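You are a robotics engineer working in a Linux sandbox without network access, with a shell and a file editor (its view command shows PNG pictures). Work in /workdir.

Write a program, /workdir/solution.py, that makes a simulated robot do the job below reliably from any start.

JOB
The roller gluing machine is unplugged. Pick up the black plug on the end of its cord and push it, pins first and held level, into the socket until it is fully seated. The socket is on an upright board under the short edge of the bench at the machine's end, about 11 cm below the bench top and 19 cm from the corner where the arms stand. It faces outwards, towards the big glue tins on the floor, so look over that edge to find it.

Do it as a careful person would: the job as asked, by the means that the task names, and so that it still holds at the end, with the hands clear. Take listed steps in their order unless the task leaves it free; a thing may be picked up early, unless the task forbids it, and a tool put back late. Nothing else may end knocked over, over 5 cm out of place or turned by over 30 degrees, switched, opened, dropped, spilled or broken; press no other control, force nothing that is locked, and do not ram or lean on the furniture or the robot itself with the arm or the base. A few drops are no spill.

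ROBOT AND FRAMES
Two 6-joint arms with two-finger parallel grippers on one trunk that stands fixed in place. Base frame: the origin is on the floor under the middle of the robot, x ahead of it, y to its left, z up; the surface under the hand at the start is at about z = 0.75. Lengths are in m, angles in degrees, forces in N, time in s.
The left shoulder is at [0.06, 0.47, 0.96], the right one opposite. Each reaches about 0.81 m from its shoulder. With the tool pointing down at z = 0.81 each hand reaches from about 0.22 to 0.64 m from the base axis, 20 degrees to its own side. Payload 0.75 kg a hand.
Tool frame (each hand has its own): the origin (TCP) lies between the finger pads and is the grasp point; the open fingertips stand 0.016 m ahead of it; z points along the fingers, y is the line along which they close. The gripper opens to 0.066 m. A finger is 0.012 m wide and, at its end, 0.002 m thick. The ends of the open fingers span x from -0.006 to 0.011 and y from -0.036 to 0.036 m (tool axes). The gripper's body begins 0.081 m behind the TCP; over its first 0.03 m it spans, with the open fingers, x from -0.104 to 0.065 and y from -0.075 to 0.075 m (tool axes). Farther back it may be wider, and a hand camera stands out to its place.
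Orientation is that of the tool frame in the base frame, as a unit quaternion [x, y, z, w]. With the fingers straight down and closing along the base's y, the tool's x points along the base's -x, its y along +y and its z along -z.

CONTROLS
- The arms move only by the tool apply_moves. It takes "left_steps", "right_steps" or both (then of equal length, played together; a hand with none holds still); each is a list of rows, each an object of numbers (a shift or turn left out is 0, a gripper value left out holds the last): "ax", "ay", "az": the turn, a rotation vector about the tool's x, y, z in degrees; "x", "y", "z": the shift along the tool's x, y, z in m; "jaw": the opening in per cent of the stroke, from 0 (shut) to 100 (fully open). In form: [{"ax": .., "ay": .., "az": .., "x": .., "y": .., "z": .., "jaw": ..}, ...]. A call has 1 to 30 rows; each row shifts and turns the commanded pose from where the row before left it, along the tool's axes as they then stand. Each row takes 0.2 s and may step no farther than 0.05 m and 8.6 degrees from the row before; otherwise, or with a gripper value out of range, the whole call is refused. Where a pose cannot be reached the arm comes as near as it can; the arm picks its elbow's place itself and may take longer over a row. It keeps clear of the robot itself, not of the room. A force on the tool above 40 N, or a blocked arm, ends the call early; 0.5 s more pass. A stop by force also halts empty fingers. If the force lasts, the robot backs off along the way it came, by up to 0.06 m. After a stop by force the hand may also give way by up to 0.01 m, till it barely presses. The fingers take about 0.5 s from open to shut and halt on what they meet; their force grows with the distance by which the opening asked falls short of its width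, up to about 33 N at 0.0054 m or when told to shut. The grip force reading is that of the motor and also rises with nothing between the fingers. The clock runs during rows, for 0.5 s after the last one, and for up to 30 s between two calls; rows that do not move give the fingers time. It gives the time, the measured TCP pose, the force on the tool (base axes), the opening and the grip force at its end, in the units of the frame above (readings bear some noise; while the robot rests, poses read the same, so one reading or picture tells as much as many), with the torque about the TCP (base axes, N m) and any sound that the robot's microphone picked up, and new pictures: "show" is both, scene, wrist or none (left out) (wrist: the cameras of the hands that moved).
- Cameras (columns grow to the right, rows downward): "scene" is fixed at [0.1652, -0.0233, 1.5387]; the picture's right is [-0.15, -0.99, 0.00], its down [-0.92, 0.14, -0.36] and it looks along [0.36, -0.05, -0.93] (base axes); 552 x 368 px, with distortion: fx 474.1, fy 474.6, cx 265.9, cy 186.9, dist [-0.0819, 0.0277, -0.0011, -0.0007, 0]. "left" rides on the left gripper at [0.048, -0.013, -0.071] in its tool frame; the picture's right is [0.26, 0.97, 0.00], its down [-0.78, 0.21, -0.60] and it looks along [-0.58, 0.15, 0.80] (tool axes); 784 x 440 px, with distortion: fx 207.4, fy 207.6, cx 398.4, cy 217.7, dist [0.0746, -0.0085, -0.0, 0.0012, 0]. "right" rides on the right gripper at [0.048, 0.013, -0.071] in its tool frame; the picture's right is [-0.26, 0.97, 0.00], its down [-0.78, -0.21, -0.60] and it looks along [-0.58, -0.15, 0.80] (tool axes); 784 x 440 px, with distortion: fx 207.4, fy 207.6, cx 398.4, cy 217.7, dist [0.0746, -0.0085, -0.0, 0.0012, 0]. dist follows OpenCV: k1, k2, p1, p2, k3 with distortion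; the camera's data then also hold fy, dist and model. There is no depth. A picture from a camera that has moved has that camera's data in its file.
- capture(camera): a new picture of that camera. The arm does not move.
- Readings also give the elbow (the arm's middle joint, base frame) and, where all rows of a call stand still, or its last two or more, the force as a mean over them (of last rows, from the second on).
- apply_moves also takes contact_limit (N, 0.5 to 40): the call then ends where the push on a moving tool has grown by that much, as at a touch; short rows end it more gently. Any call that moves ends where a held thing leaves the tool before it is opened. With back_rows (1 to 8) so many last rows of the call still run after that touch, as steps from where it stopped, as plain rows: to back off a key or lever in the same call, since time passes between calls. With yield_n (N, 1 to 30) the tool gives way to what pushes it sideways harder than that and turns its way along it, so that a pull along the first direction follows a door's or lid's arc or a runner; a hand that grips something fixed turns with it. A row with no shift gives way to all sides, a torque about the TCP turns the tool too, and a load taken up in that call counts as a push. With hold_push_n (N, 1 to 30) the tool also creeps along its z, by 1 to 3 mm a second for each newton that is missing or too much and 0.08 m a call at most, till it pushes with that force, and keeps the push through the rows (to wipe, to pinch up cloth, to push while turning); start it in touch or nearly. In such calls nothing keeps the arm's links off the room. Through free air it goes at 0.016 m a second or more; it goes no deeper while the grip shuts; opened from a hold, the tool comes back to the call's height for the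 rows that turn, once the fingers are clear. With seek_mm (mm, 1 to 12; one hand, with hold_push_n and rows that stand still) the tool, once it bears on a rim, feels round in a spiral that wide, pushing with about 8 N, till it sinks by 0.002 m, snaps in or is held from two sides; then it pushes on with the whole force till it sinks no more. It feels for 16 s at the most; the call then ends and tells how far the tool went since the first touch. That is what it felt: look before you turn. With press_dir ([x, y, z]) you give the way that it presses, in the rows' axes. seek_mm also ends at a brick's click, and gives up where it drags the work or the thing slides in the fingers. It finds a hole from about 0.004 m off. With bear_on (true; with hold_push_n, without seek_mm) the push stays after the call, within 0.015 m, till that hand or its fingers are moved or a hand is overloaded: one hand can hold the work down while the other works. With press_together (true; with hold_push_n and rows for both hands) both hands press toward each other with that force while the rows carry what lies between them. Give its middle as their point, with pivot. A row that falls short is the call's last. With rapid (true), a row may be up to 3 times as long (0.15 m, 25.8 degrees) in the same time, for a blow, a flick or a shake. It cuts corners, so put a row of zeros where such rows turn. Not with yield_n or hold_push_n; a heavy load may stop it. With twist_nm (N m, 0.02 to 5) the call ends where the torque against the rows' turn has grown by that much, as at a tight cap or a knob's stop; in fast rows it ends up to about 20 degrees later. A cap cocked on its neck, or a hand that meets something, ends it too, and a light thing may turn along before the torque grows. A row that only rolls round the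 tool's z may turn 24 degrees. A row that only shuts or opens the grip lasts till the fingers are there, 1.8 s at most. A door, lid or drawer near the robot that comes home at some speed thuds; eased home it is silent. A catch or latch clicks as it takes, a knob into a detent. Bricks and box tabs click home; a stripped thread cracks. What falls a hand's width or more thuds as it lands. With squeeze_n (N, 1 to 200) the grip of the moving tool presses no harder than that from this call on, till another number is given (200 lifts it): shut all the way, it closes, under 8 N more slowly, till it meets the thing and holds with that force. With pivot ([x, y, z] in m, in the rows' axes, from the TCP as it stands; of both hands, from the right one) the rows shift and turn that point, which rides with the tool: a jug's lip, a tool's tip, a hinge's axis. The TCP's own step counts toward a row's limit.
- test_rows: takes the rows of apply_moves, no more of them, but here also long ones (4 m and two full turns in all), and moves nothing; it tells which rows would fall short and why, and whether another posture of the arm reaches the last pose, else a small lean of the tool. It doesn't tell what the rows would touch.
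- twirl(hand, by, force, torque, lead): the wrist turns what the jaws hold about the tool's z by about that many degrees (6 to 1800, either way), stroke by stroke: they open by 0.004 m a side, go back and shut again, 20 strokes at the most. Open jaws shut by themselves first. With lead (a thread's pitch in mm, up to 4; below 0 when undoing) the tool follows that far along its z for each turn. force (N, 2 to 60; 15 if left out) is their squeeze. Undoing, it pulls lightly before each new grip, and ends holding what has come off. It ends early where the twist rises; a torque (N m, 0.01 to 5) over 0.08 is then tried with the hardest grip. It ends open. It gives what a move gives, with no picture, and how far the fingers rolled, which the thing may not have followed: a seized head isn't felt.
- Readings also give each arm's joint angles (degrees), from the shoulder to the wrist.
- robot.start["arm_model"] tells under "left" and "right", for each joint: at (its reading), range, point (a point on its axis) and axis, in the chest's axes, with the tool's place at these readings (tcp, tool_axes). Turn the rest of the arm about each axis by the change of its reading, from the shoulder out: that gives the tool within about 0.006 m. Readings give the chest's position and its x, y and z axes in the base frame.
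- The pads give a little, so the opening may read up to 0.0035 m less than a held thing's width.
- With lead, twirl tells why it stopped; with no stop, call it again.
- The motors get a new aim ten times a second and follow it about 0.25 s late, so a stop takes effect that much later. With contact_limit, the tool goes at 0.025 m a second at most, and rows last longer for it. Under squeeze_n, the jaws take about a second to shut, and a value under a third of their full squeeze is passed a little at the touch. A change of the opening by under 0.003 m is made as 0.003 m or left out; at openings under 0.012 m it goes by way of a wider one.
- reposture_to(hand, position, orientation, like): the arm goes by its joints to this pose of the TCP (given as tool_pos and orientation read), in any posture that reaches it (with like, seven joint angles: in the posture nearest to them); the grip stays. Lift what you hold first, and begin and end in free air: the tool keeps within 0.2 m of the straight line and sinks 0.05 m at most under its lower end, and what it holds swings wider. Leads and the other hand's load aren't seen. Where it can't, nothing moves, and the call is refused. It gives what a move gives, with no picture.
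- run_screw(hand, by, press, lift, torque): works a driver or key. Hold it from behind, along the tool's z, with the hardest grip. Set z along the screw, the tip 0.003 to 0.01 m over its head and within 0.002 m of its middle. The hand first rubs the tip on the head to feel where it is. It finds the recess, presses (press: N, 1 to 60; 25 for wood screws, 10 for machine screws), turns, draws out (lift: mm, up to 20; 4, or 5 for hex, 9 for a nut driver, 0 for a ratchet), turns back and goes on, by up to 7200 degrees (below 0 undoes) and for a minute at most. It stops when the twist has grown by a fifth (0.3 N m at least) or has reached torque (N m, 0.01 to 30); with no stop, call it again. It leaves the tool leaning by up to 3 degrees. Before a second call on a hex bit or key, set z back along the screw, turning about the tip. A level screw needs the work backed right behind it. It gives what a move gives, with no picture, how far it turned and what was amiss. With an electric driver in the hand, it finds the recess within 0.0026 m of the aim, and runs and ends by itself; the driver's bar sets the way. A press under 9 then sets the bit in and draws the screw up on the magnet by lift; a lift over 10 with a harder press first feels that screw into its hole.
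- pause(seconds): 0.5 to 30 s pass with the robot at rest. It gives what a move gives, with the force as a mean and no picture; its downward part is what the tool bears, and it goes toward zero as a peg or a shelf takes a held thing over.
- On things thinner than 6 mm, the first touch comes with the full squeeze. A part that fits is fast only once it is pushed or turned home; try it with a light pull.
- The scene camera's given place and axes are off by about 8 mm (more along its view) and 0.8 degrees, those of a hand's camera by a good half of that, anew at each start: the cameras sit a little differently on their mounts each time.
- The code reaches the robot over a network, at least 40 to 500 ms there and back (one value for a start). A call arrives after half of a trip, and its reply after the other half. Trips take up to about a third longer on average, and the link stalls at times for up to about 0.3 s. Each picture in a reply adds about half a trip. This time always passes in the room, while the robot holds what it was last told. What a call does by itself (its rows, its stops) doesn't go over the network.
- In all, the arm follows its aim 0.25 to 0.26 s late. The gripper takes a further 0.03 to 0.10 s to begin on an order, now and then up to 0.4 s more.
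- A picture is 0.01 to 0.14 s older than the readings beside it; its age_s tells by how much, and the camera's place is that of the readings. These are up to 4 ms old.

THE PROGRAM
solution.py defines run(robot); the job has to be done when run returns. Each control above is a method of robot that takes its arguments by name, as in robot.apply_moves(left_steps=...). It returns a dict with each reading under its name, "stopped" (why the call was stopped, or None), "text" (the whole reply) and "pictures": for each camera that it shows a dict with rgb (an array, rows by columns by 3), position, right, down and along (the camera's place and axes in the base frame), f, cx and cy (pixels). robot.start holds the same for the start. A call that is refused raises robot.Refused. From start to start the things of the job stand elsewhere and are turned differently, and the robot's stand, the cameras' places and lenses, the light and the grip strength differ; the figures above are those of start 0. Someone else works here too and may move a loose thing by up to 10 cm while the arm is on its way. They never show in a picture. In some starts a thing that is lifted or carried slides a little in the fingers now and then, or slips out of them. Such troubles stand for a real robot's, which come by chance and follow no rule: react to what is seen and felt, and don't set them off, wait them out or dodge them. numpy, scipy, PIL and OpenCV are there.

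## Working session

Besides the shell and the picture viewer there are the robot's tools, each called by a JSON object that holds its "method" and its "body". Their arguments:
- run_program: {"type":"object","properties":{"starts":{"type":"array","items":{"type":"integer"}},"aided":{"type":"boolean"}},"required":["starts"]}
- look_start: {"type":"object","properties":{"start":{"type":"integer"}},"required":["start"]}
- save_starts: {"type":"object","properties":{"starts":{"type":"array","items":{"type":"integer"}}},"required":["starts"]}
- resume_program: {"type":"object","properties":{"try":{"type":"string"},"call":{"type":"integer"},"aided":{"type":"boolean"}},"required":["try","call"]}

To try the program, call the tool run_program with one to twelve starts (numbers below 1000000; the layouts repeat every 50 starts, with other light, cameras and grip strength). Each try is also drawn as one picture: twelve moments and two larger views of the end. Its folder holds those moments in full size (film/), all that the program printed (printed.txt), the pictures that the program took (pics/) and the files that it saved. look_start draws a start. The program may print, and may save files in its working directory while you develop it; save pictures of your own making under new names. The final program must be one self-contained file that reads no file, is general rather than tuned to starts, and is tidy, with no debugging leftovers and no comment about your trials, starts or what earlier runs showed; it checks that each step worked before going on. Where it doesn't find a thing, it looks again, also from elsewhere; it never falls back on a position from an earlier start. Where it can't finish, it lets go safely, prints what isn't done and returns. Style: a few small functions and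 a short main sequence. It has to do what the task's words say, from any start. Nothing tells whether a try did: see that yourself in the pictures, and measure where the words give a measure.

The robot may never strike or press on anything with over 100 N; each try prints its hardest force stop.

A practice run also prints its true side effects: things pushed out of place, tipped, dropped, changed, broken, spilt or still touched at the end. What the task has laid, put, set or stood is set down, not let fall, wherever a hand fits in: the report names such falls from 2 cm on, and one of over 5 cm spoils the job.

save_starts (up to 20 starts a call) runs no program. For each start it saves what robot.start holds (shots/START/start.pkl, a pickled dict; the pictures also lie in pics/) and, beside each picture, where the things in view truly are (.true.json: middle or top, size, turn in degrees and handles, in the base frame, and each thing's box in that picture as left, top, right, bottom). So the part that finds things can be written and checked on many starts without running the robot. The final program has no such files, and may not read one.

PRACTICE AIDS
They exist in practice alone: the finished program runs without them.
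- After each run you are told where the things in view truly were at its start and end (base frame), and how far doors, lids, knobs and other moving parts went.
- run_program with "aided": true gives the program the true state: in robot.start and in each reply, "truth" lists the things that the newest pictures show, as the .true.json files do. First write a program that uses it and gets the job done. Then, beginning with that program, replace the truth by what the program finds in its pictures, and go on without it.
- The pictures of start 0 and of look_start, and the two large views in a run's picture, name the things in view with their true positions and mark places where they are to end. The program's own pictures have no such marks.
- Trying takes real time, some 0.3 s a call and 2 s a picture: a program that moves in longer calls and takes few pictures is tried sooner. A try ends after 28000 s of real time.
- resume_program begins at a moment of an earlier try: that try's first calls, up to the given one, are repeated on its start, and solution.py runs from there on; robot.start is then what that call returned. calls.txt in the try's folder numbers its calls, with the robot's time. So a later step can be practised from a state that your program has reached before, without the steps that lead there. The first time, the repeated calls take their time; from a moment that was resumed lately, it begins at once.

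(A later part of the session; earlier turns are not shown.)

```bash
cd /workdir && sed -i '/_checkpoint(/d' src/d_job.py && ./build.sh && grep -v "Traceback\|^  File\|^    " runs/035_start13/debug.txt | cut -c1-250 | head -120
```

```text
  c1 reach>lead_to right p[ 330.5 -450.3 1006.4] q[  3.6 -17.5 118.7   0.7  75.9   3.8] lag[ 0.  -0.8 -0.2 -0.7  0.4  0.2] w66.0 F[14.9  1.2  4.3] 
  c2 find_socket>go>reach>lead_to left p[450.4 167.3 743.3] q[15.7 57.3 93.3 86.8 69.1 66.7] lag[-0.7  0.5  0.6  0.2 -0.5 -0.2] w66.0 F[ 4.9 -0.5  2.9] {'jaw': 100}
c3 t8 #0 find_socket>look tips 0.89 at [445.6 160.9 737.7] [  96.6   33.5 -113.8] d [-4.6  1.9  8.5  0.1 -0.1 -0.1] (0.3s) 
c3 t8 #1 find_socket>best socket 0.73 at [480.5  61.9 638.2] [  2.  -89.6   2.1] d [ 0.3 -0.2  0.   0.4  0.2  0. ] (0.1s) 
c3 t8 #2 find_socket>best socket 0.73 at [480.6  61.8 638.1] [  3.9 -89.6   4.1] d [ 0.1  6.5 -8.3  0.4  0.2  0. ] (0.1s) 
c3 t8 #3 find_socket>best socket 0.73 at [480.5  61.8 638. ] [  5.7 -89.5   5.8] d [ 3.  -7.6  7.4  0.5  0.1  0. ] (0.1s) 
c4 t8 #4 fetch_and_start>find_plug>plug_on_bench plug 0.77 at [389.5 -84.7 775.7] [-164.    -1.9    0.2] d [  -1.1    3.3    0.7   -0.1    2.7 -164. ] (0.1s) T[396. -82. 771.] y-163.0 t1
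  c5 fetch_and_start>find_plug>go>reach>lead_to right p[ 337.7 -137.7  890.3] q[ 51.1  10.9 112.4  -3.6  37.2   8.9] lag[ 0.2  0.8 -0.1  0.  -0.9 -0.3] w66.0 F[ -8.5 -12.5   0.4] {'jaw': 100}
c6 t13 #5 fetch_and_start>find_plug>look tips 0.92 at [ 336.3 -132.9  887.1] [ 44.9  -0.1 160.2] d [-0.7  3.1  3.5  0.1  0.1 -0.2] (0.3s) 
c6 t13 #6 fetch_and_start>find_plug>plug_on_bench plug 0.79 at [394.7 -81.6 781.4] [-165.1   -1.8   -0.2] d [ -11.9   -9.5    6.4   -0.6    2.6 -165.1] (0.8s) T[396. -82. 771.] y-163.0 t1
c6 t13 #7 fetch_and_start>find_plug>plug_on_bench plug 0.79 at [394.4 -81.8 781.9] [-165.3   -1.6   -0.4] d [-5.5 -1.7  6.1  0.2 -0.5 -1.2] (0.1s) T[396. -82. 771.] y-163.0 t1
grip [-1.7  9.4  9.3] [ 0.1 -0.5 -0.9] [ 36.3  41.5  86.7  40.7  53.6 -95.4] [ 40.   41.5  76.9  34.4  53.3 -84. ] True
  c7 fetch_and_start>pick_up>reach>lead_to right p[417.4 -78.2 895.1] q[ 36.2  29.7  86.8  40.5  53.8 -95. ] lag[-0.   0.5 -0.3  0.3 -0.1 -0.4] w66.0 F[-15.5 -10.1  -0.1] 
  c8 fetch_and_start>pick_up>go>reach>lead_to right p[398.8 -91.6 842.8] q[ 36.2  35.5  86.4  38.5  58.2 -90.8] lag[ 0.   1.  -0.7 -0.3  0.3  0.1] w66.0 F[-10.2  -7.2   2.1] {'stride': 0.02}
c9 t20 #8 fetch_and_start>pick_up>look tips 0.92 at [394.6 -90.5 840.3] [107.6   5.1 148.1] d [-0.7  3.4  3.5  0.1  0.1 -0.2] (0.3s) 
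c9 t20 #9 fetch_and_start>pick_up>follow plug 0.85 at [399.  -80.3 786.3] [-164.7   -1.9    0.1] d [-4.8 -0.4  4.5 -0.2  0.5  0.6] (0.1s) T[396. -82. 771.] y-163.0 t1
  c10 fetch_and_start>pick_up>go>reach>lead_to right p[401.7 -89.1 813.6] q[ 36.2  39.5  85.4  39.3  56.3 -93.4] lag[-0.   0.6 -0.5 -0.  -0.5 -0.2] w66.0 F[-14.7 -10.7   4. ] {'stride': 0.02}
c11 t22 #10 fetch_and_start>pick_up>look tips 0.92 at [398.3 -87.5 811.3] [108.7   4.9 148. ] d [-0.8  2.8  3.5  0.1  0.1 -0.2] (0.3s) 
c11 t22 #11 fetch_and_start>pick_up>follow plug 0.77 at [399.  -81.2 786.3] [-164.8   -1.8   -0.1] d [ 0.3  0.9 -0.   0.  -0.2 -0.1] (0.1s) T[396. -82. 771.] y-163.0 t1
  c12 fetch_and_start>pick_up>go>reach>lead_to right p[403.3 -89.5 795.2] q[ 36.2  41.6  85.3  39.9  54.5 -94.9] lag[-0.2  0.7  0.3  0.3 -0.4 -0.4] w66.0 F[-4.7 -2.7  5.6] {'stride': 0.015}
  c13 fetch_and_start>pick_up>take>grip right p[404.8 -88.8 794.9] q[ 36.1  41.7  85.4  40.5  54.  -95.4] lag[-0.1  0.7  0.2 -0.2  0.1  0.1] w36.0 F[0.6 0.7 4.3] {'jaw': 0, 'rest': 2}
  c14 fetch_and_start>pick_up>go>reach>lead_to right p[404.8 -89.3 830. ] q[ 36.   37.8  84.8  38.6  57.7 -91.8] lag[-0.1 -2.1 -0.4 -0.2  0.3  0.1] w36.0 F[-3.7 -1.2 -9.5] {'stride': 0.015}
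  !! 15 fetch_and_start>pick_up>reach>lead_to>drive stopped in row 5 (right hand): the held thing left the tool; the commanded pose is now the measured one None []
  c15 fetch_and_start>pick_up>reach>lead_to right p[427.  -50.2 876.8] q[ 39.3  35.7  78.6  35.1  53.9 -85.3] lag[0. 0. 0. 0. 0. 0.] w0.0 F[5.5 4.  0.9] {'stride': 0.02}
TROUBLE the plug left the right hand
  c16 fetch_and_start>clear_hands>go>reach>lead_to left p[455.1 218.4 749.4] q[ 8.8 55.4 96.9 83.1 71.6 64.9] lag[-0.2 -1.5  0.7 -0.2 -0.1 -0.3] w66.0 F[ 11.2  -2.6 -11.8] {'stride': 0.01}
  c17 fetch_and_start>clear_hands>go>reach>lead_to left p[454.7 220.3 913.6] q[  8.5  30.5 103.8  78.   74.8  82.8] lag[ 0.1 -1.1  0.1 -0.2 -0.   0.2] w66.0 F[13.  -3.5 -7.9] {'stride': 0.02}
  c18 fetch_and_start>clear_hands>grip left p[454.  220.3 913.6] q[  8.5  30.5 103.9  77.9  74.9  82.8] lag[ 0.1 -1.1  0.1 -0.  -0.1  0.2] w30.0 F[14.3 -3.6 -7.7] {'jaw': 45, 'rest': 2}
  c19 fetch_and_start>clear_hands>go>reach>lead_to left p[460.  269.9 932.4] q[  1.6  27.7 104.6  74.4  79.4  83. ] lag[ 0.1 -1.3  0.2 -0.3 -0.2  0.2] w30.0 F[15.3 -2.1 -7. ] {'stride': 0.015}
  c20 fetch_and_start>clear_hands>reach>lead_to left p[ 456.4  270.8 1016.6] q[  1.5  15.7 104.8  74.5  79.5  82.6] lag[ 0.2 -1.4  0.1 -0.  -0.3  0.4] w30.0 F[13.9 -1.8 -3. ] 
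  c21 fetch_and_start>clear_hands>reach>lead_to left p[ 329.5  452.5 1006.6] q[  3.1 -17.3 118.4   0.9  76.6   3.3] lag[ 1.  -0.1 -0.1 -0.9 -0.1  0.7] w30.0 F[12.1 -0.8  3.2] 
  c22 fetch_and_start>clear_hands>grip right p[427.  -50.3 876.8] q[ 39.2  35.7  78.6  35.1  54.  -85.5] lag[ 0.  -0.   0.  -0.  -0.1  0.3] w65.9 F[5.  3.9 1.1] {'jaw': 100, 'rest': 2}
  c23 fetch_and_start>clear_hands>go>reach>lead_to right p[432.5 -76.1 923. ] q[ 36.4  29.7  79.8  34.   58.8 -85.3] lag[-0.2 -1.7  0.8  0.1 -0.2 -0.1] w65.9 F[17.8 13.4 -2.3] {'stride': 0.015}
  c24 fetch_and_start>clear_hands>reach>lead_to right p[ 428.8  -82.9 1036. ] q[ 36.1  17.   80.6  34.   58.8 -85.3] lag[ 0.2 -1.  -0.1 -0.  -0.2  0.1] w65.9 F[17.4 11.6  4.6] 
  c25 fetch_and_start>clear_hands>reach>lead_to right p[ 329.2 -451.1 1005.2] q[  3.  -17.1 118.6   1.3  76.6   2.5] lag[ 0.7 -0.3 -0.  -1.3  0.4  1.5] w65.9 F[14.   2.   2.6] 
  c26 fetch_and_start>find_socket>go>reach>lead_to left p[450.  169.4 744.6] q[15.4 56.9 93.8 86.8 69.  65.8] lag[ 0.2  1.  -0.6  0.2 -0.1  0.8] w66.0 F[-9.6  3.4  7.4] {'jaw': 100}
c27 t55 #12 fetch_and_start>find_socket>look tips 0.89 at [445.4 162.5 738.3] [  95.9   32.6 -113.7] d [-4.5  1.6  8.7  0.1 -0.1 -0.2] (0.2s) 
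c27 t55 #13 fetch_and_start>find_socket>best socket 0.84 at [480.5  61.8 638.2] [-52.8 -89.8 -52.7] d [ 0.1 -0.2 -0.1  0.1  0.1 -0.2] (0.1s) 
c27 t55 #14 fetch_and_start>find_socket>best socket 0.84 at [480.5  61.9 638.3] [-58.  -89.8 -58. ] d [-0.8  7.4 -7.1  0.1  0.  -0.2] (0.1s) 
c27 t55 #15 fetch_and_start>find_socket>best socket 0.84 at [480.5  61.9 638.3] [-70.4 -89.8 -70.4] d [ 0.1 -7.9  7.9  0.1 -0.  -0.2] (0.1s) 
c28 t55 #16 fetch_and_start>find_plug>plug_on_bench plug 0.77 at [385.3 -60.2 775. ] [-177.9   -1.     0.2] d [  -1.2    3.9   -0.     0.2    1.6 -177.9] (0.1s) T[392. -58. 771.] y-176.0 t6
  c29 fetch_and_start>find_plug>go>reach>lead_to right p[ 332.6 -109.8  891.9] q[ 54.4  13.6 108.3  -5.7  38.2  13.4] lag[-0.3  1.2 -0.1  0.7 -0.9 -1.1] w65.9 F[ -7.4 -11.3   1.5] {'jaw': 100}
c30 t60 #17 fetch_and_start>find_plug>look tips 0.92 at [ 330.7 -105.4  888.4] [ 45.2  -0.3 159.6] d [-0.7  3.2  2.9  0.1  0.1 -0.2] (0.3s) 
c30 t60 #18 fetch_and_start>find_plug>plug_on_bench plug 0.80 at [390.  -57.8 780.9] [-178.4    4.5   -0.4] d [ -10.4   -1.7    5.9   -0.6   -6.9 -178.3] (0.8s) T[392. -58. 771.] y-176.0 t6
c30 t60 #19 fetch_and_start>find_plug>plug_on_bench plug 0.80 at [390.1 -57.9 780.9] [-178.     3.7   -0.8] d [-4.9 -2.3  5.9  4.8 -1.  -0.1] (0.1s) T[392. -58. 771.] y-176.0 t6
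grip [ 0.   6.7 10.1] [ 0.  -0.3 -0.9] [ 46.3  39.7  84.8  16.9  45.9 -56.4] [ 43.4  43.   70.7  20.7  58.2 -71.4] True
  c31 fetch_and_start>pick_up>reach>lead_to right p[402.4 -47.5 901.8] q[ 46.7  27.3  85.8  16.6  45.4 -55.8] lag[-0.3  1.4 -1.2  0.4  0.6 -0.6] w65.9 F[-14.3 -14.1  -2.2] 
  c32 fetch_and_start>pick_up>go>reach>lead_to right p[387.2 -65.5 837.2] q[ 46.4  34.6  84.1  15.5  51.7 -54. ] lag[-0.3  1.1 -1.2 -0.1  0.8 -0. ] w65.9 F[-14.2 -15.2   0. ] {'stride': 0.02}
c33 t66 #20 fetch_and_start>pick_up>look tips 0.92 at [383.8 -64.4 834. ] [ 92.2   1.2 164.2] d [-0.4  3.2  3.1  0.1  0.1 -0.1] (0.3s) 
c33 t66 #21 fetch_and_start>pick_up>follow plug 0.86 at [391.6 -56.6 784.3] [-177.5    4.2   -0.6] d [-1.5 -1.   3.5  0.5  0.2  0.4] (0.2s) T[392. -58. 771.] y-176.0 t6
  c34 fetch_and_start>pick_up>go>reach>lead_to right p[391.8 -62.8 812.3] q[ 46.4  37.8  83.6  15.7  48.9 -55.3] lag[-0.2  1.  -0.7 -0.2 -0.3  0.1] w65.9 F[-14.2 -14.    3.7] {'stride': 0.02}
c35 t68 #22 fetch_and_start>pick_up>look tips 0.92 at [389.2 -61.2 809. ] [ 92.4   0.4 164. ] d [-0.7  3.2  3.3  0.1  0.1 -0.2] (0.3s) 
c35 t68 #23 fetch_and_start>pick_up>follow plug 0.86 at [392.6 -57.3 784.2] [-177.7    4.3   -0.7] d [-0.9  0.7 -0.1  0.1 -0.1 -0.2] (0.1s) T[392. -58. 771.] y-176.0 t6
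  c36 fetch_and_start>pick_up>go>reach>lead_to right p[395.3 -61.6 796.7] q[ 46.2  39.6  83.7  16.3  46.4 -56.2] lag[-0.1  1.2 -0.8 -0.3  0.2  0.5] w65.9 F[-3.7 -4.   4.7] {'stride': 0.015}
  c37 fetch_and_start>pick_up>go>reach>lead_to right p[393.6 -63.3 794.1] q[ 46.3  39.9  83.7  15.8  46.9 -55.4] lag[-0.1  1.1 -0.8  0.2  0.7 -0.3] w65.9 F[-9.5 -9.4  3.6] {'stride': 0.015}
  c38 fetch_and_start>pick_up>take>grip right p[391.8 -63.9 793. ] q[ 46.3  40.   83.6  16.   47.5 -55.8] lag[-0.1  0.9 -0.6 -0.   0.1  0.1] w35.0 F[-9.9 -9.9  3.1] {'jaw': 0, 'rest': 2}
  !! 39 fetch_and_start>pick_up>go>reach>lead_to>drive stopped in row 4 (right hand): the held thing left the tool; the commanded pose is now the measured one None []
  c39 fetch_and_start>pick_up>go>reach>lead_to right p[390.4 -65.6 827.9] q[ 46.3  36.6  82.2  14.6  53.  -53.9] lag[0. 0. 0. 0. 0. 0.] w0.0 F[5.9 5.  1.5] {'stride': 0.015}
TROUBLE the plug was not lifted
  c40 fetch_and_start>clear_hands>go>reach>lead_to left p[449.1 218.8 739.6] q[ 9.  56.4 97.  82.5 71.3 63.9] lag[-0.2 -1.2  0.  -0.2  0.3 -0.1] w66.0 F[ 10.2  -4.  -12.4] {'stride': 0.01}
  c41 fetch_and_start>clear_hands>go>reach>lead_to left p[450. 220. 899.] q[  8.7  32.  104.3  77.7  74.6  80.7] lag[ 0.  -1.1 -0.  -0.3  0.1  0.7] w66.0 F[13.7 -3.1 -7.3] {'stride': 0.02}
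  c42 fetch_and_start>clear_hands>grip left p[448.8 220.5 899. ] q[  8.7  31.9 104.4  77.3  74.7  81.4] lag[ 0.  -1.  -0.1  0.  -0.   0. ] w30.0 F[12.4 -3.6 -8.3] {'jaw': 45, 'rest': 2}
  c43 fetch_and_start>clear_hands>go>reach>lead_to left p[456.8 266.4 915.5] q[  2.2  29.7 104.5  73.8  78.9  81.8] lag[-0.2 -1.5  0.5 -0.3  0.   0.1] w30.0 F[15.  -2.3 -7.8] {'stride': 0.015}
  c44 fetch_and_start>clear_hands>reach>lead_to left p[456.8 269.9 996.6] q[  1.7  18.1 104.9  73.8  79.2  81.4] lag[ 0.3 -1.7  0.1 -0.  -0.3  0.4] w30.0 F[ 7.2 -2.6 -5.9] 
  c45 fetch_and_start>clear_hands>reach>lead_to left p[ 330.1  451.1 1008. ] q[  3.4 -17.1 117.9   0.9  77.    3.8] lag[ 0.8 -0.4  0.3 -0.9 -0.3  0.2] w30.0 F[11.3  0.1  4.9] 
  c46 fetch_and_start>clear_hands>grip right p[390.3 -65.9 827.9] q[ 46.3  36.6  82.2  14.6  53.1 -53.9] lag[ 0.  -0.   0.   0.  -0.1 -0. ] w66.0 F[2.6 2.  0.4] {'jaw': 100, 'rest': 2}
  c47 fetch_and_start>clear_hands>go>reach>lead_to right p[390.8 -79.  868.5] q[ 45.2  31.6  82.4  14.   58.4 -53.5] lag[-0.2 -1.9  0.6  0.  -0.1 -0.2] w66.0 F[10.7 11.8 -5.3] {'stride': 0.015}
  c48 fetch_and_start>clear_hands>reach>lead_to right p[397.  -75.6 971.5] q[ 44.9  20.   82.8  14.1  58.3 -53.2] lag[ 0.  -1.7  0.2 -0.1  0.  -0.3] w66.0 F[ 8.6  6.9 -2.8] 
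  c49 fetch_and_start>clear_hands>reach>lead_to right p[ 328.9 -450.3 1004.6] q[  3.2 -16.8 118.4   1.3  76.9   2.8] lag[ 0.6 -0.7  0.  -1.3  0.3  1.2] w66.0 F[14.   1.5  2.4] 
  c50 fetch_and_start>find_socket>go>reach>lead_to left p[450.7 168.2 742.1] q[15.5 57.6 93.1 86.8 69.3 66.4] lag[ 0.1  0.5 -0.1  0.2 -0.2  0.1] w66.0 F[-10.9   5.1   8.3] {'jaw': 100}
c51 t100 #24 fetch_and_start>find_socket>look tips 0.89 at [446.3 161.3 736.1] [  95.8   33.1 -113.7] d [-4.7  1.8  8.5  0.1 -0.1 -0.1] (0.3s) 
c51 t100 #25 fetch_and_start>find_socket>best socket 0.77 at [480.6  61.9 638.3] [-16.6 -89.7 -16.7] d [-1.1 -1.3 -0.8  0.3 -0.1 -0.1] (0.1s) 
c51 t100 #26 fetch_and_start>find_socket>best socket 0.77 at [480.6  61.9 638.3] [-17.8 -89.7 -17.9] d [ 1.4 -8.9  6.8  0.3 -0.1 -0.1] (0.1s) 
c51 t100 #27 fetch_and_start>find_socket>best socket 0.77 at [480.6  62.  638.4] [-16.4 -89.7 -16.4] d [ 0.2  6.3 -8.1  0.3 -0.  -0.1] (0.1s) 
c52 t100 #28 fetch_and_start>find_plug>plug_on_bench plug 0.77 at [379.3 -62.4 775.5] [-179.1   -1.4    0.4] d [  -1.3    1.6    0.5    0.7    2.1 -179.1] (0.1s) T[385. -60. 771.] y-178.0 t5
  c53 fetch_and_start>find_plug>go>reach>lead_to right p[ 329.5 -117.   886.7] q[ 54.2  13.3 109.7  -5.6  38.1  13.5] lag[ 0.3  1.1 -0.4  0.3 -0.8 -0.4] w66.0 F[ -8.5 -12.3   1. ] {'jaw': 100}
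c54 t105 #29 fetch_and_start>find_plug>look tips 0.92 at [ 328.1 -112.7  883.6] [ 44.7  -0.3 160.6] d [-0.8  3.2  3.4  0.1  0.1 -0.2] (0.3s) 
c54 t105 #30 fetch_and_start>find_plug>plug_on_bench plug 0.80 at [383.4 -60.4 782.2] [-179.8    3.5   -1. ] d [ -11.2   -2.4    7.2   -1.6   -5.5 -179.7] (0.8s) T[385. -60. 771.] y-178.0 t5
c54 t105 #31 fetch_and_start>find_plug>plug_on_bench plug 0.80 at [383.5 -60.3 781.9] [-179.4    2.7   -1.6] d [-4.3 -2.2  6.3  4.1 -2.  -0.4] (0.1s) T[385. -60. 771.] y-178.0 t5
grip [ 0.   6.7 10.1] [ 0.  -0.3 -0.9] [ 46.2  38.4  87.4  18.9  44.3 -56.4] [ 43.4  43.   70.7  20.7  58.2 -71.4] True
  c55 fetch_and_start>pick_up>reach>lead_to right p[397.7 -49.2 900.3] q[ 46.5  26.6  87.3  18.5  44.7 -55.8] lag[-0.2  0.9 -0.5  0.4 -0.1 -0.6] w66.0 F[-13.4 -12.9  -1.5] 
  c56 fetch_and_start>pick_up>go>reach>lead_to right p[382.9 -66.4 841.1] q[ 46.2  33.2  86.2  17.4  50.4 -54.1] lag[-0.   1.  -0.7 -0.4  0.3  0.4] w66.0 F[-14.1 -13.9   0.7] {'stride': 0.02}
c57 t110 #32 fetch_and_start>pick_up>look tips 0.92 at [379.6 -64.9 837.1] [ 90.9   1.7 162.6] d [-0.7  3.1  3.4  0.1  0.1 -0.2] (0.3s) 
c57 t110 #33 fetch_and_start>pick_up>follow plug 0.87 at [385.8 -58.7 784.6] [-179.2    2.9   -0.9] d [-2.2 -1.4  2.8  0.2  0.7  0.2] (0.1s) T[385. -60. 771.] y-178.0 t5
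  c58 fetch_and_start>pick_up>go>reach>lead_to right p[387.1 -63.7 814.2] q[ 46.3  36.3  86.3  17.5  46.6 -55. ] lag[ 0.1  0.8  0.3 -0.3 -0.1  0.1] w66.0 F[4.5 2.9 5.6] {'stride': 0.02}
c59 t113 #34 fetch_and_start>pick_up>look tips 0.92 at [383.9 -62.  810.3] [ 90.7   0.7 162.6] d [-0.7  3.1  3.5  0.1  0.1 -0.2] (0.3s) 
c59 t113 #35 fetch_and_start>pick_up>follow plug 0.85 at [386.6 -59.7 784.6] [-179.3    3.4   -0.6] d [-0.7  1.   0.   0.5  0.4 -0.1] (0.1s) T[385. -60. 771.] y-178.0 t5
  c60 fetch_and_start>pick_up>go>reach>lead_to right p[387.3 -65.7 794.6] q[ 46.4  38.3  87.   17.5  44.1 -55.5] lag[ 0.2  0.9  0.  -0.4  0.2  0.3] w66.0 F[3.4 3.5 5.1] {'stride': 0.015}
  c61 fetch_and_start>pick_up>take>grip right p[387.3 -66.1 794.1] q[ 46.4  38.3  87.1  17.5  44.  -55.6] lag[ 0.3  0.9 -0.1 -0.5  0.3  0.4] w35.0 F[-1.2 -2.   5.3] {'jaw': 0, 'rest': 2}
  c62 fetch_and_start>pick_up>go>reach>lead_to right p[384.7 -67.6 829.6] q[ 46.4  34.5  86.1  16.2  49.4 -53.7] lag[ 0.2 -1.5 -0.6 -0.1 -0.2  0.1] w35.0 F[-1.2 -3.  -9.5] {'stride': 0.015}
  c63 fetch_and_start>pick_up>reach>lead_to right p[427.9 -38.9 886.3] q[ 43.5  36.9  71.5  20.4  57.9 -71. ] lag[-0.2  1.1 -1.3  0.3  0.3 -0.4] w35.0 F[-17.3 -15.3  -1.3] {'stride': 0.02}
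  c64 fetch_and_start>pick_up>reach>lead_to right p[421.5 -44.6 830.9] q[ 43.5  42.9  70.8  20.7  58.3 -71.3] lag[-0.1  1.1 -0.6  0.   0.  -0. ] w35.0 F[-7.  -7.4  2.8] {'stride': 0.02}
  c65 fetch_and_start>hand_over>go>reach>lead_to left p[420.3  67.7 861.8] q[31.9 35.7 94.8 74.7 51.6 99.6] lag[ 0.2 -1.8  0.4 -0.1  0.   0.3] w66.0 F[13.  -7.5 -8.2] {'stride': 0.04, 'jaw': 100}
c66 t122 #36 fetch_and_start>hand_over>look tips 0.89 at [415.1  62.6 855.1] [ 105.7   30.1 -130.9] d [-4.4  2.1  8.5  0.1 -0.1 -0.1] (0.3s) 
c66 t122 #37 fetch_and_start>hand_over>plug_on_offer plug 0.75 at [419.3 -35.8 812.3] [-163.6   -0.6   -0.3] d [-0.2 -2.4 -8.5 -0.7 -0.2  1.4] (1.7s) T[418. -39. 805.] y-164.0 t3
  c67 fetch_and_start>hand_over>go>reach>lead_to left p[412.2  44.4 841.5] q[35.2 38.6 93.8 78.  47.8 98.8] lag[ 0.4  1.1 -1.1  0.1 -0.1  0.3] w66.0 F[-10.3   9.3   5. ] {'stride': 0.0225, 'jaw': 100}
c68 t126 #38 fetch_and_start>hand_over>plug_on_offer plug 0.77 at [418.7 -36.5 811.4] [-160.7    3.1    1.7] d [ 0.7  0.5 -1.   3.7  2.   2.9] (0.2s) T[418. -39. 805.] y-164.0 t3
  c69 fetch_and_start>hand_over>go>reach>lead_to left p[404.8  22.  820.7] q[38.5 41.5 95.3 90.1 43.1 88.2] lag[ 0.3  1.  -0.1  0.7 -0.1 -0.5] w30.0 F[ 4.6 -1.7  4.6] {'stride': 0.01, 'jaw': 45}
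c70 t129 #39 fetch_and_start>hand_over>plug_on_offer plug 0.77 at [418.8 -35.2 812. ] [-160.9    2.7    2.1] d [-0.5 -1.1  0.7 -0.4  0.4 -0.2] (0.2s) T[418. -39. 805.] y-164.0 t3
  c71 fetch_and_start>hand_over>go>reach>lead_to left p[404.5   7.  808.7] q[40.1 44.1 92.4 90.5 41.4 88.3] lag[ 0.3  0.8 -1.   0.1  0.   0.6] w30.0 F[-10.2  10.1   6.1] {'stride': 0.01}
  c72 fetch_and_start>hand_over>go>reach>lead_to left p[405.8   5.8 809.9] q[40.2 44.1 92.1 90.5 41.3 88.6] lag[ 0.2 -1.5 -0.8  0.1  0.4  0.2] w30.0 F[-2.4  1.4 -7.8] {'stride': 0.01}
  c73 fetch_and_start>hand_over>go>reach>lead_to left p[406.1   5.4 811.4] q[40.2 44.  92.  90.4 41.4 88.9] lag[ 0.2 -1.5 -0.8  0.2  0.6 -0.1] w30.0 F[-1.8  2.  -8.1] {'stride': 0.01}
  c74 fetch_and_start>hand_over>go>reach>lead_to left p[405.3   4.7 812.6] q[40.1 44.  91.9 90.4 41.9 88.7] lag[ 0.3 -1.5 -0.7  0.2  0.3  0.2] w30.0 F[ 3.6 -3.  -8.1] {'stride': 0.01}
  c75 fetch_and_start>hand_over>go>reach>lead_to left p[405.6   4.5 813. ] q[40.1 44.  91.9 90.5 41.8 88.6] lag[ 0.3 -1.5 -0.7  0.1 -0.3  0.3] w30.0 F[-1.3  2.2 -7.2] {'stride': 0.01}
c76 t134 #40 fetch_and_start>hand_over>plug_on_offer plug 0.77 at [418.7 -34.9 812.3] [-161.2    2.     2.2] d [-0.  -0.3  0.3 -0.7  0.  -0.3] (0.2s) T[418. -39. 805.] y-164.0 t3
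   boot [-1.9  0.8  0.9 -0.3  0.5  0.3]
  c77 fetch_and_start>hand_over>take>grip left p[406.9   4.3 812.9] q[40.2 44.  91.9 90.8 41.4 88. ] lag[ 0.2 -1.5 -0.7 -0.2  0.1  0.9] w9.6 F[ 3.3 -0.3 -3. ] {'jaw': 0, 'rest': 2}
  c78 fetch_and_start>hand_over>grip right p[421.1 -45.6 828.6] q[ 43.4  43.1  70.8  20.8  58.4 -71.3] lag[-0.   0.9 -0.7 -0.2 -0.1 -0.1] w66.0 F[-12.6 -12.2   1.6] {'jaw': 100, 'rest': 2}
  c79 fetch_and_start>hand_over>go>reach>lead_to right p[426.6 -64.7 883.9] q[ 41.3  37.2  70.6  20.2  65.1 -70.8] lag[-0.1 -1.6 -0.4 -0.3 -0.1 -0. ] w66.0 F[ 1.3  2.3 -7.3] 
  c80 fetch_and_start>hand_over>reach>lead_to right p[ 332.7 -448.7 1009.7] q[  3.4 -16.7 117.4   1.4  77.2   3.1] lag[ 0.4 -0.7  0.8 -1.4 -0.2  0.9] w66.0 F[12.9  1.5  3.7] 
c81 t143 #41 fetch_and_start>hand_over>follow plug 0.86 at [419.3 -35.5 810.9] [-161.3    1.9   -1.7] d [ 0.4  0.3 -0.4  0.1 -4.1 -0.3] (0.1s) T[418. -39. 804.] y-162.0 t3
   held [-0.8  0.6 -0.4 -0.9 -4.5 -0.1]
  c82 fetch_and_start>start_pins>go>reach>lead_to left p[481.1 136.9 839.6] q[ 31.2  29.6 101.2  53.9  24.5 -78. ] lag[ 0.  -1.6  0.2  0.1 -0.3 -0.6] w9.5 F[14.2 -8.5 -7.7] {'stride': 0.02}
c83 t150 #42 fetch_and_start>start_pins>follow plug 0.83 at [481.2 135.3 797.2] [ 43.1 -87.1  36.7] d [-0.8  0.6  1.2  1.8 -5.8  1.7] (0.1s) T[482. 123. 798.] y8.0 t89
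_pickle.PicklingError: Can't pickle <class '<run_path>.Arm'>: import of module '<run_path>' failed
```

```bash
cd /workdir && cat dev/takes.py; cat dev/show.py
```

```text
import sys,re,glob,numpy as np
for n in sys.argv[1:]:
  for d in sorted(glob.glob(f'runs/{n}_start*')):
    try: L=open(d+'/debug.txt').read().split('\n')
    except: continue
    for i,l in enumerate(L):
        if l.startswith('grip '): g=re.findall(r'\[(.*?)\]',l); z=np.array(g[1].split(),float)
        if 'pick_up>follow plug' in l: seen=re.search(r'\] \[(.*?)\] d',l).group(1); tr=l[l.find('] y')+2:]
        if 'pick_up>take>grip' in l:
            W=[re.search(r' w(\d+\.\d)',x).group(1) for x in L[i:i+8] if ' right p' in x and 'pick_up' in x]
            F=re.search(r'F\[(.*?)\]',l).group(1)
            print(d[5:].ljust(12),'z',z,'seen',seen.ljust(20),tr.ljust(14),'w',*W,'LOST' if W[-1]=='0.0' else '')
exec(open('dev/tools.py').read())
def load(run):
    run=glob.glob(f'runs/{run}*')[0]; return pickle.load(open(run+'/log.pkl','rb'))
def view(e):
    v=View(e['picture'],e['place']); v.hidden=np.unpackbits(e['hidden'])[:v.grey.size].reshape(v.grey.shape); return v
def tile(e,label,W=390,r=None):
    v=view(e); far=np.linalg.norm(e['at'][:3,3]-v.place[:3,3]); r=r or {'plug':0.05,'socket':0.075,'tips':0.06}[e['name']]
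    h=r/far*v.lens[0,0]; items=[(e['shape'],e['at'],(0,255,0))]
    if e['name']=='plug': items.append(([(p,1) for p in PINS]+[(BODY,None)],e['at'],(0,0,255)))
    return draw(v,items,half=(h,h*0.8),k=W/2/h,text=f"{label} {e['who'].split('>')[0]} {e['score']:.2f}")
if __name__=='__main__':
    I=[]
    for a in sys.argv[2:]:
        run,_,sel=a.partition(':'); L=load(run)
        idx=[i for i,e in enumerate(L) if (not sel and e['name']!='tips') or any(s and (s==str(i) or s==str(i-len(L)) or (not s.lstrip('-').isdigit() and s in e['who'] and e['name']!='tips')) for s in sel.split(','))]
        I+=[tile(L[i],f'{run[-3:]}#{i}',1950//int(sys.argv[1])) for i in idx]
    mont(I,int(sys.argv[1]),w=1950//int(sys.argv[1]))
```

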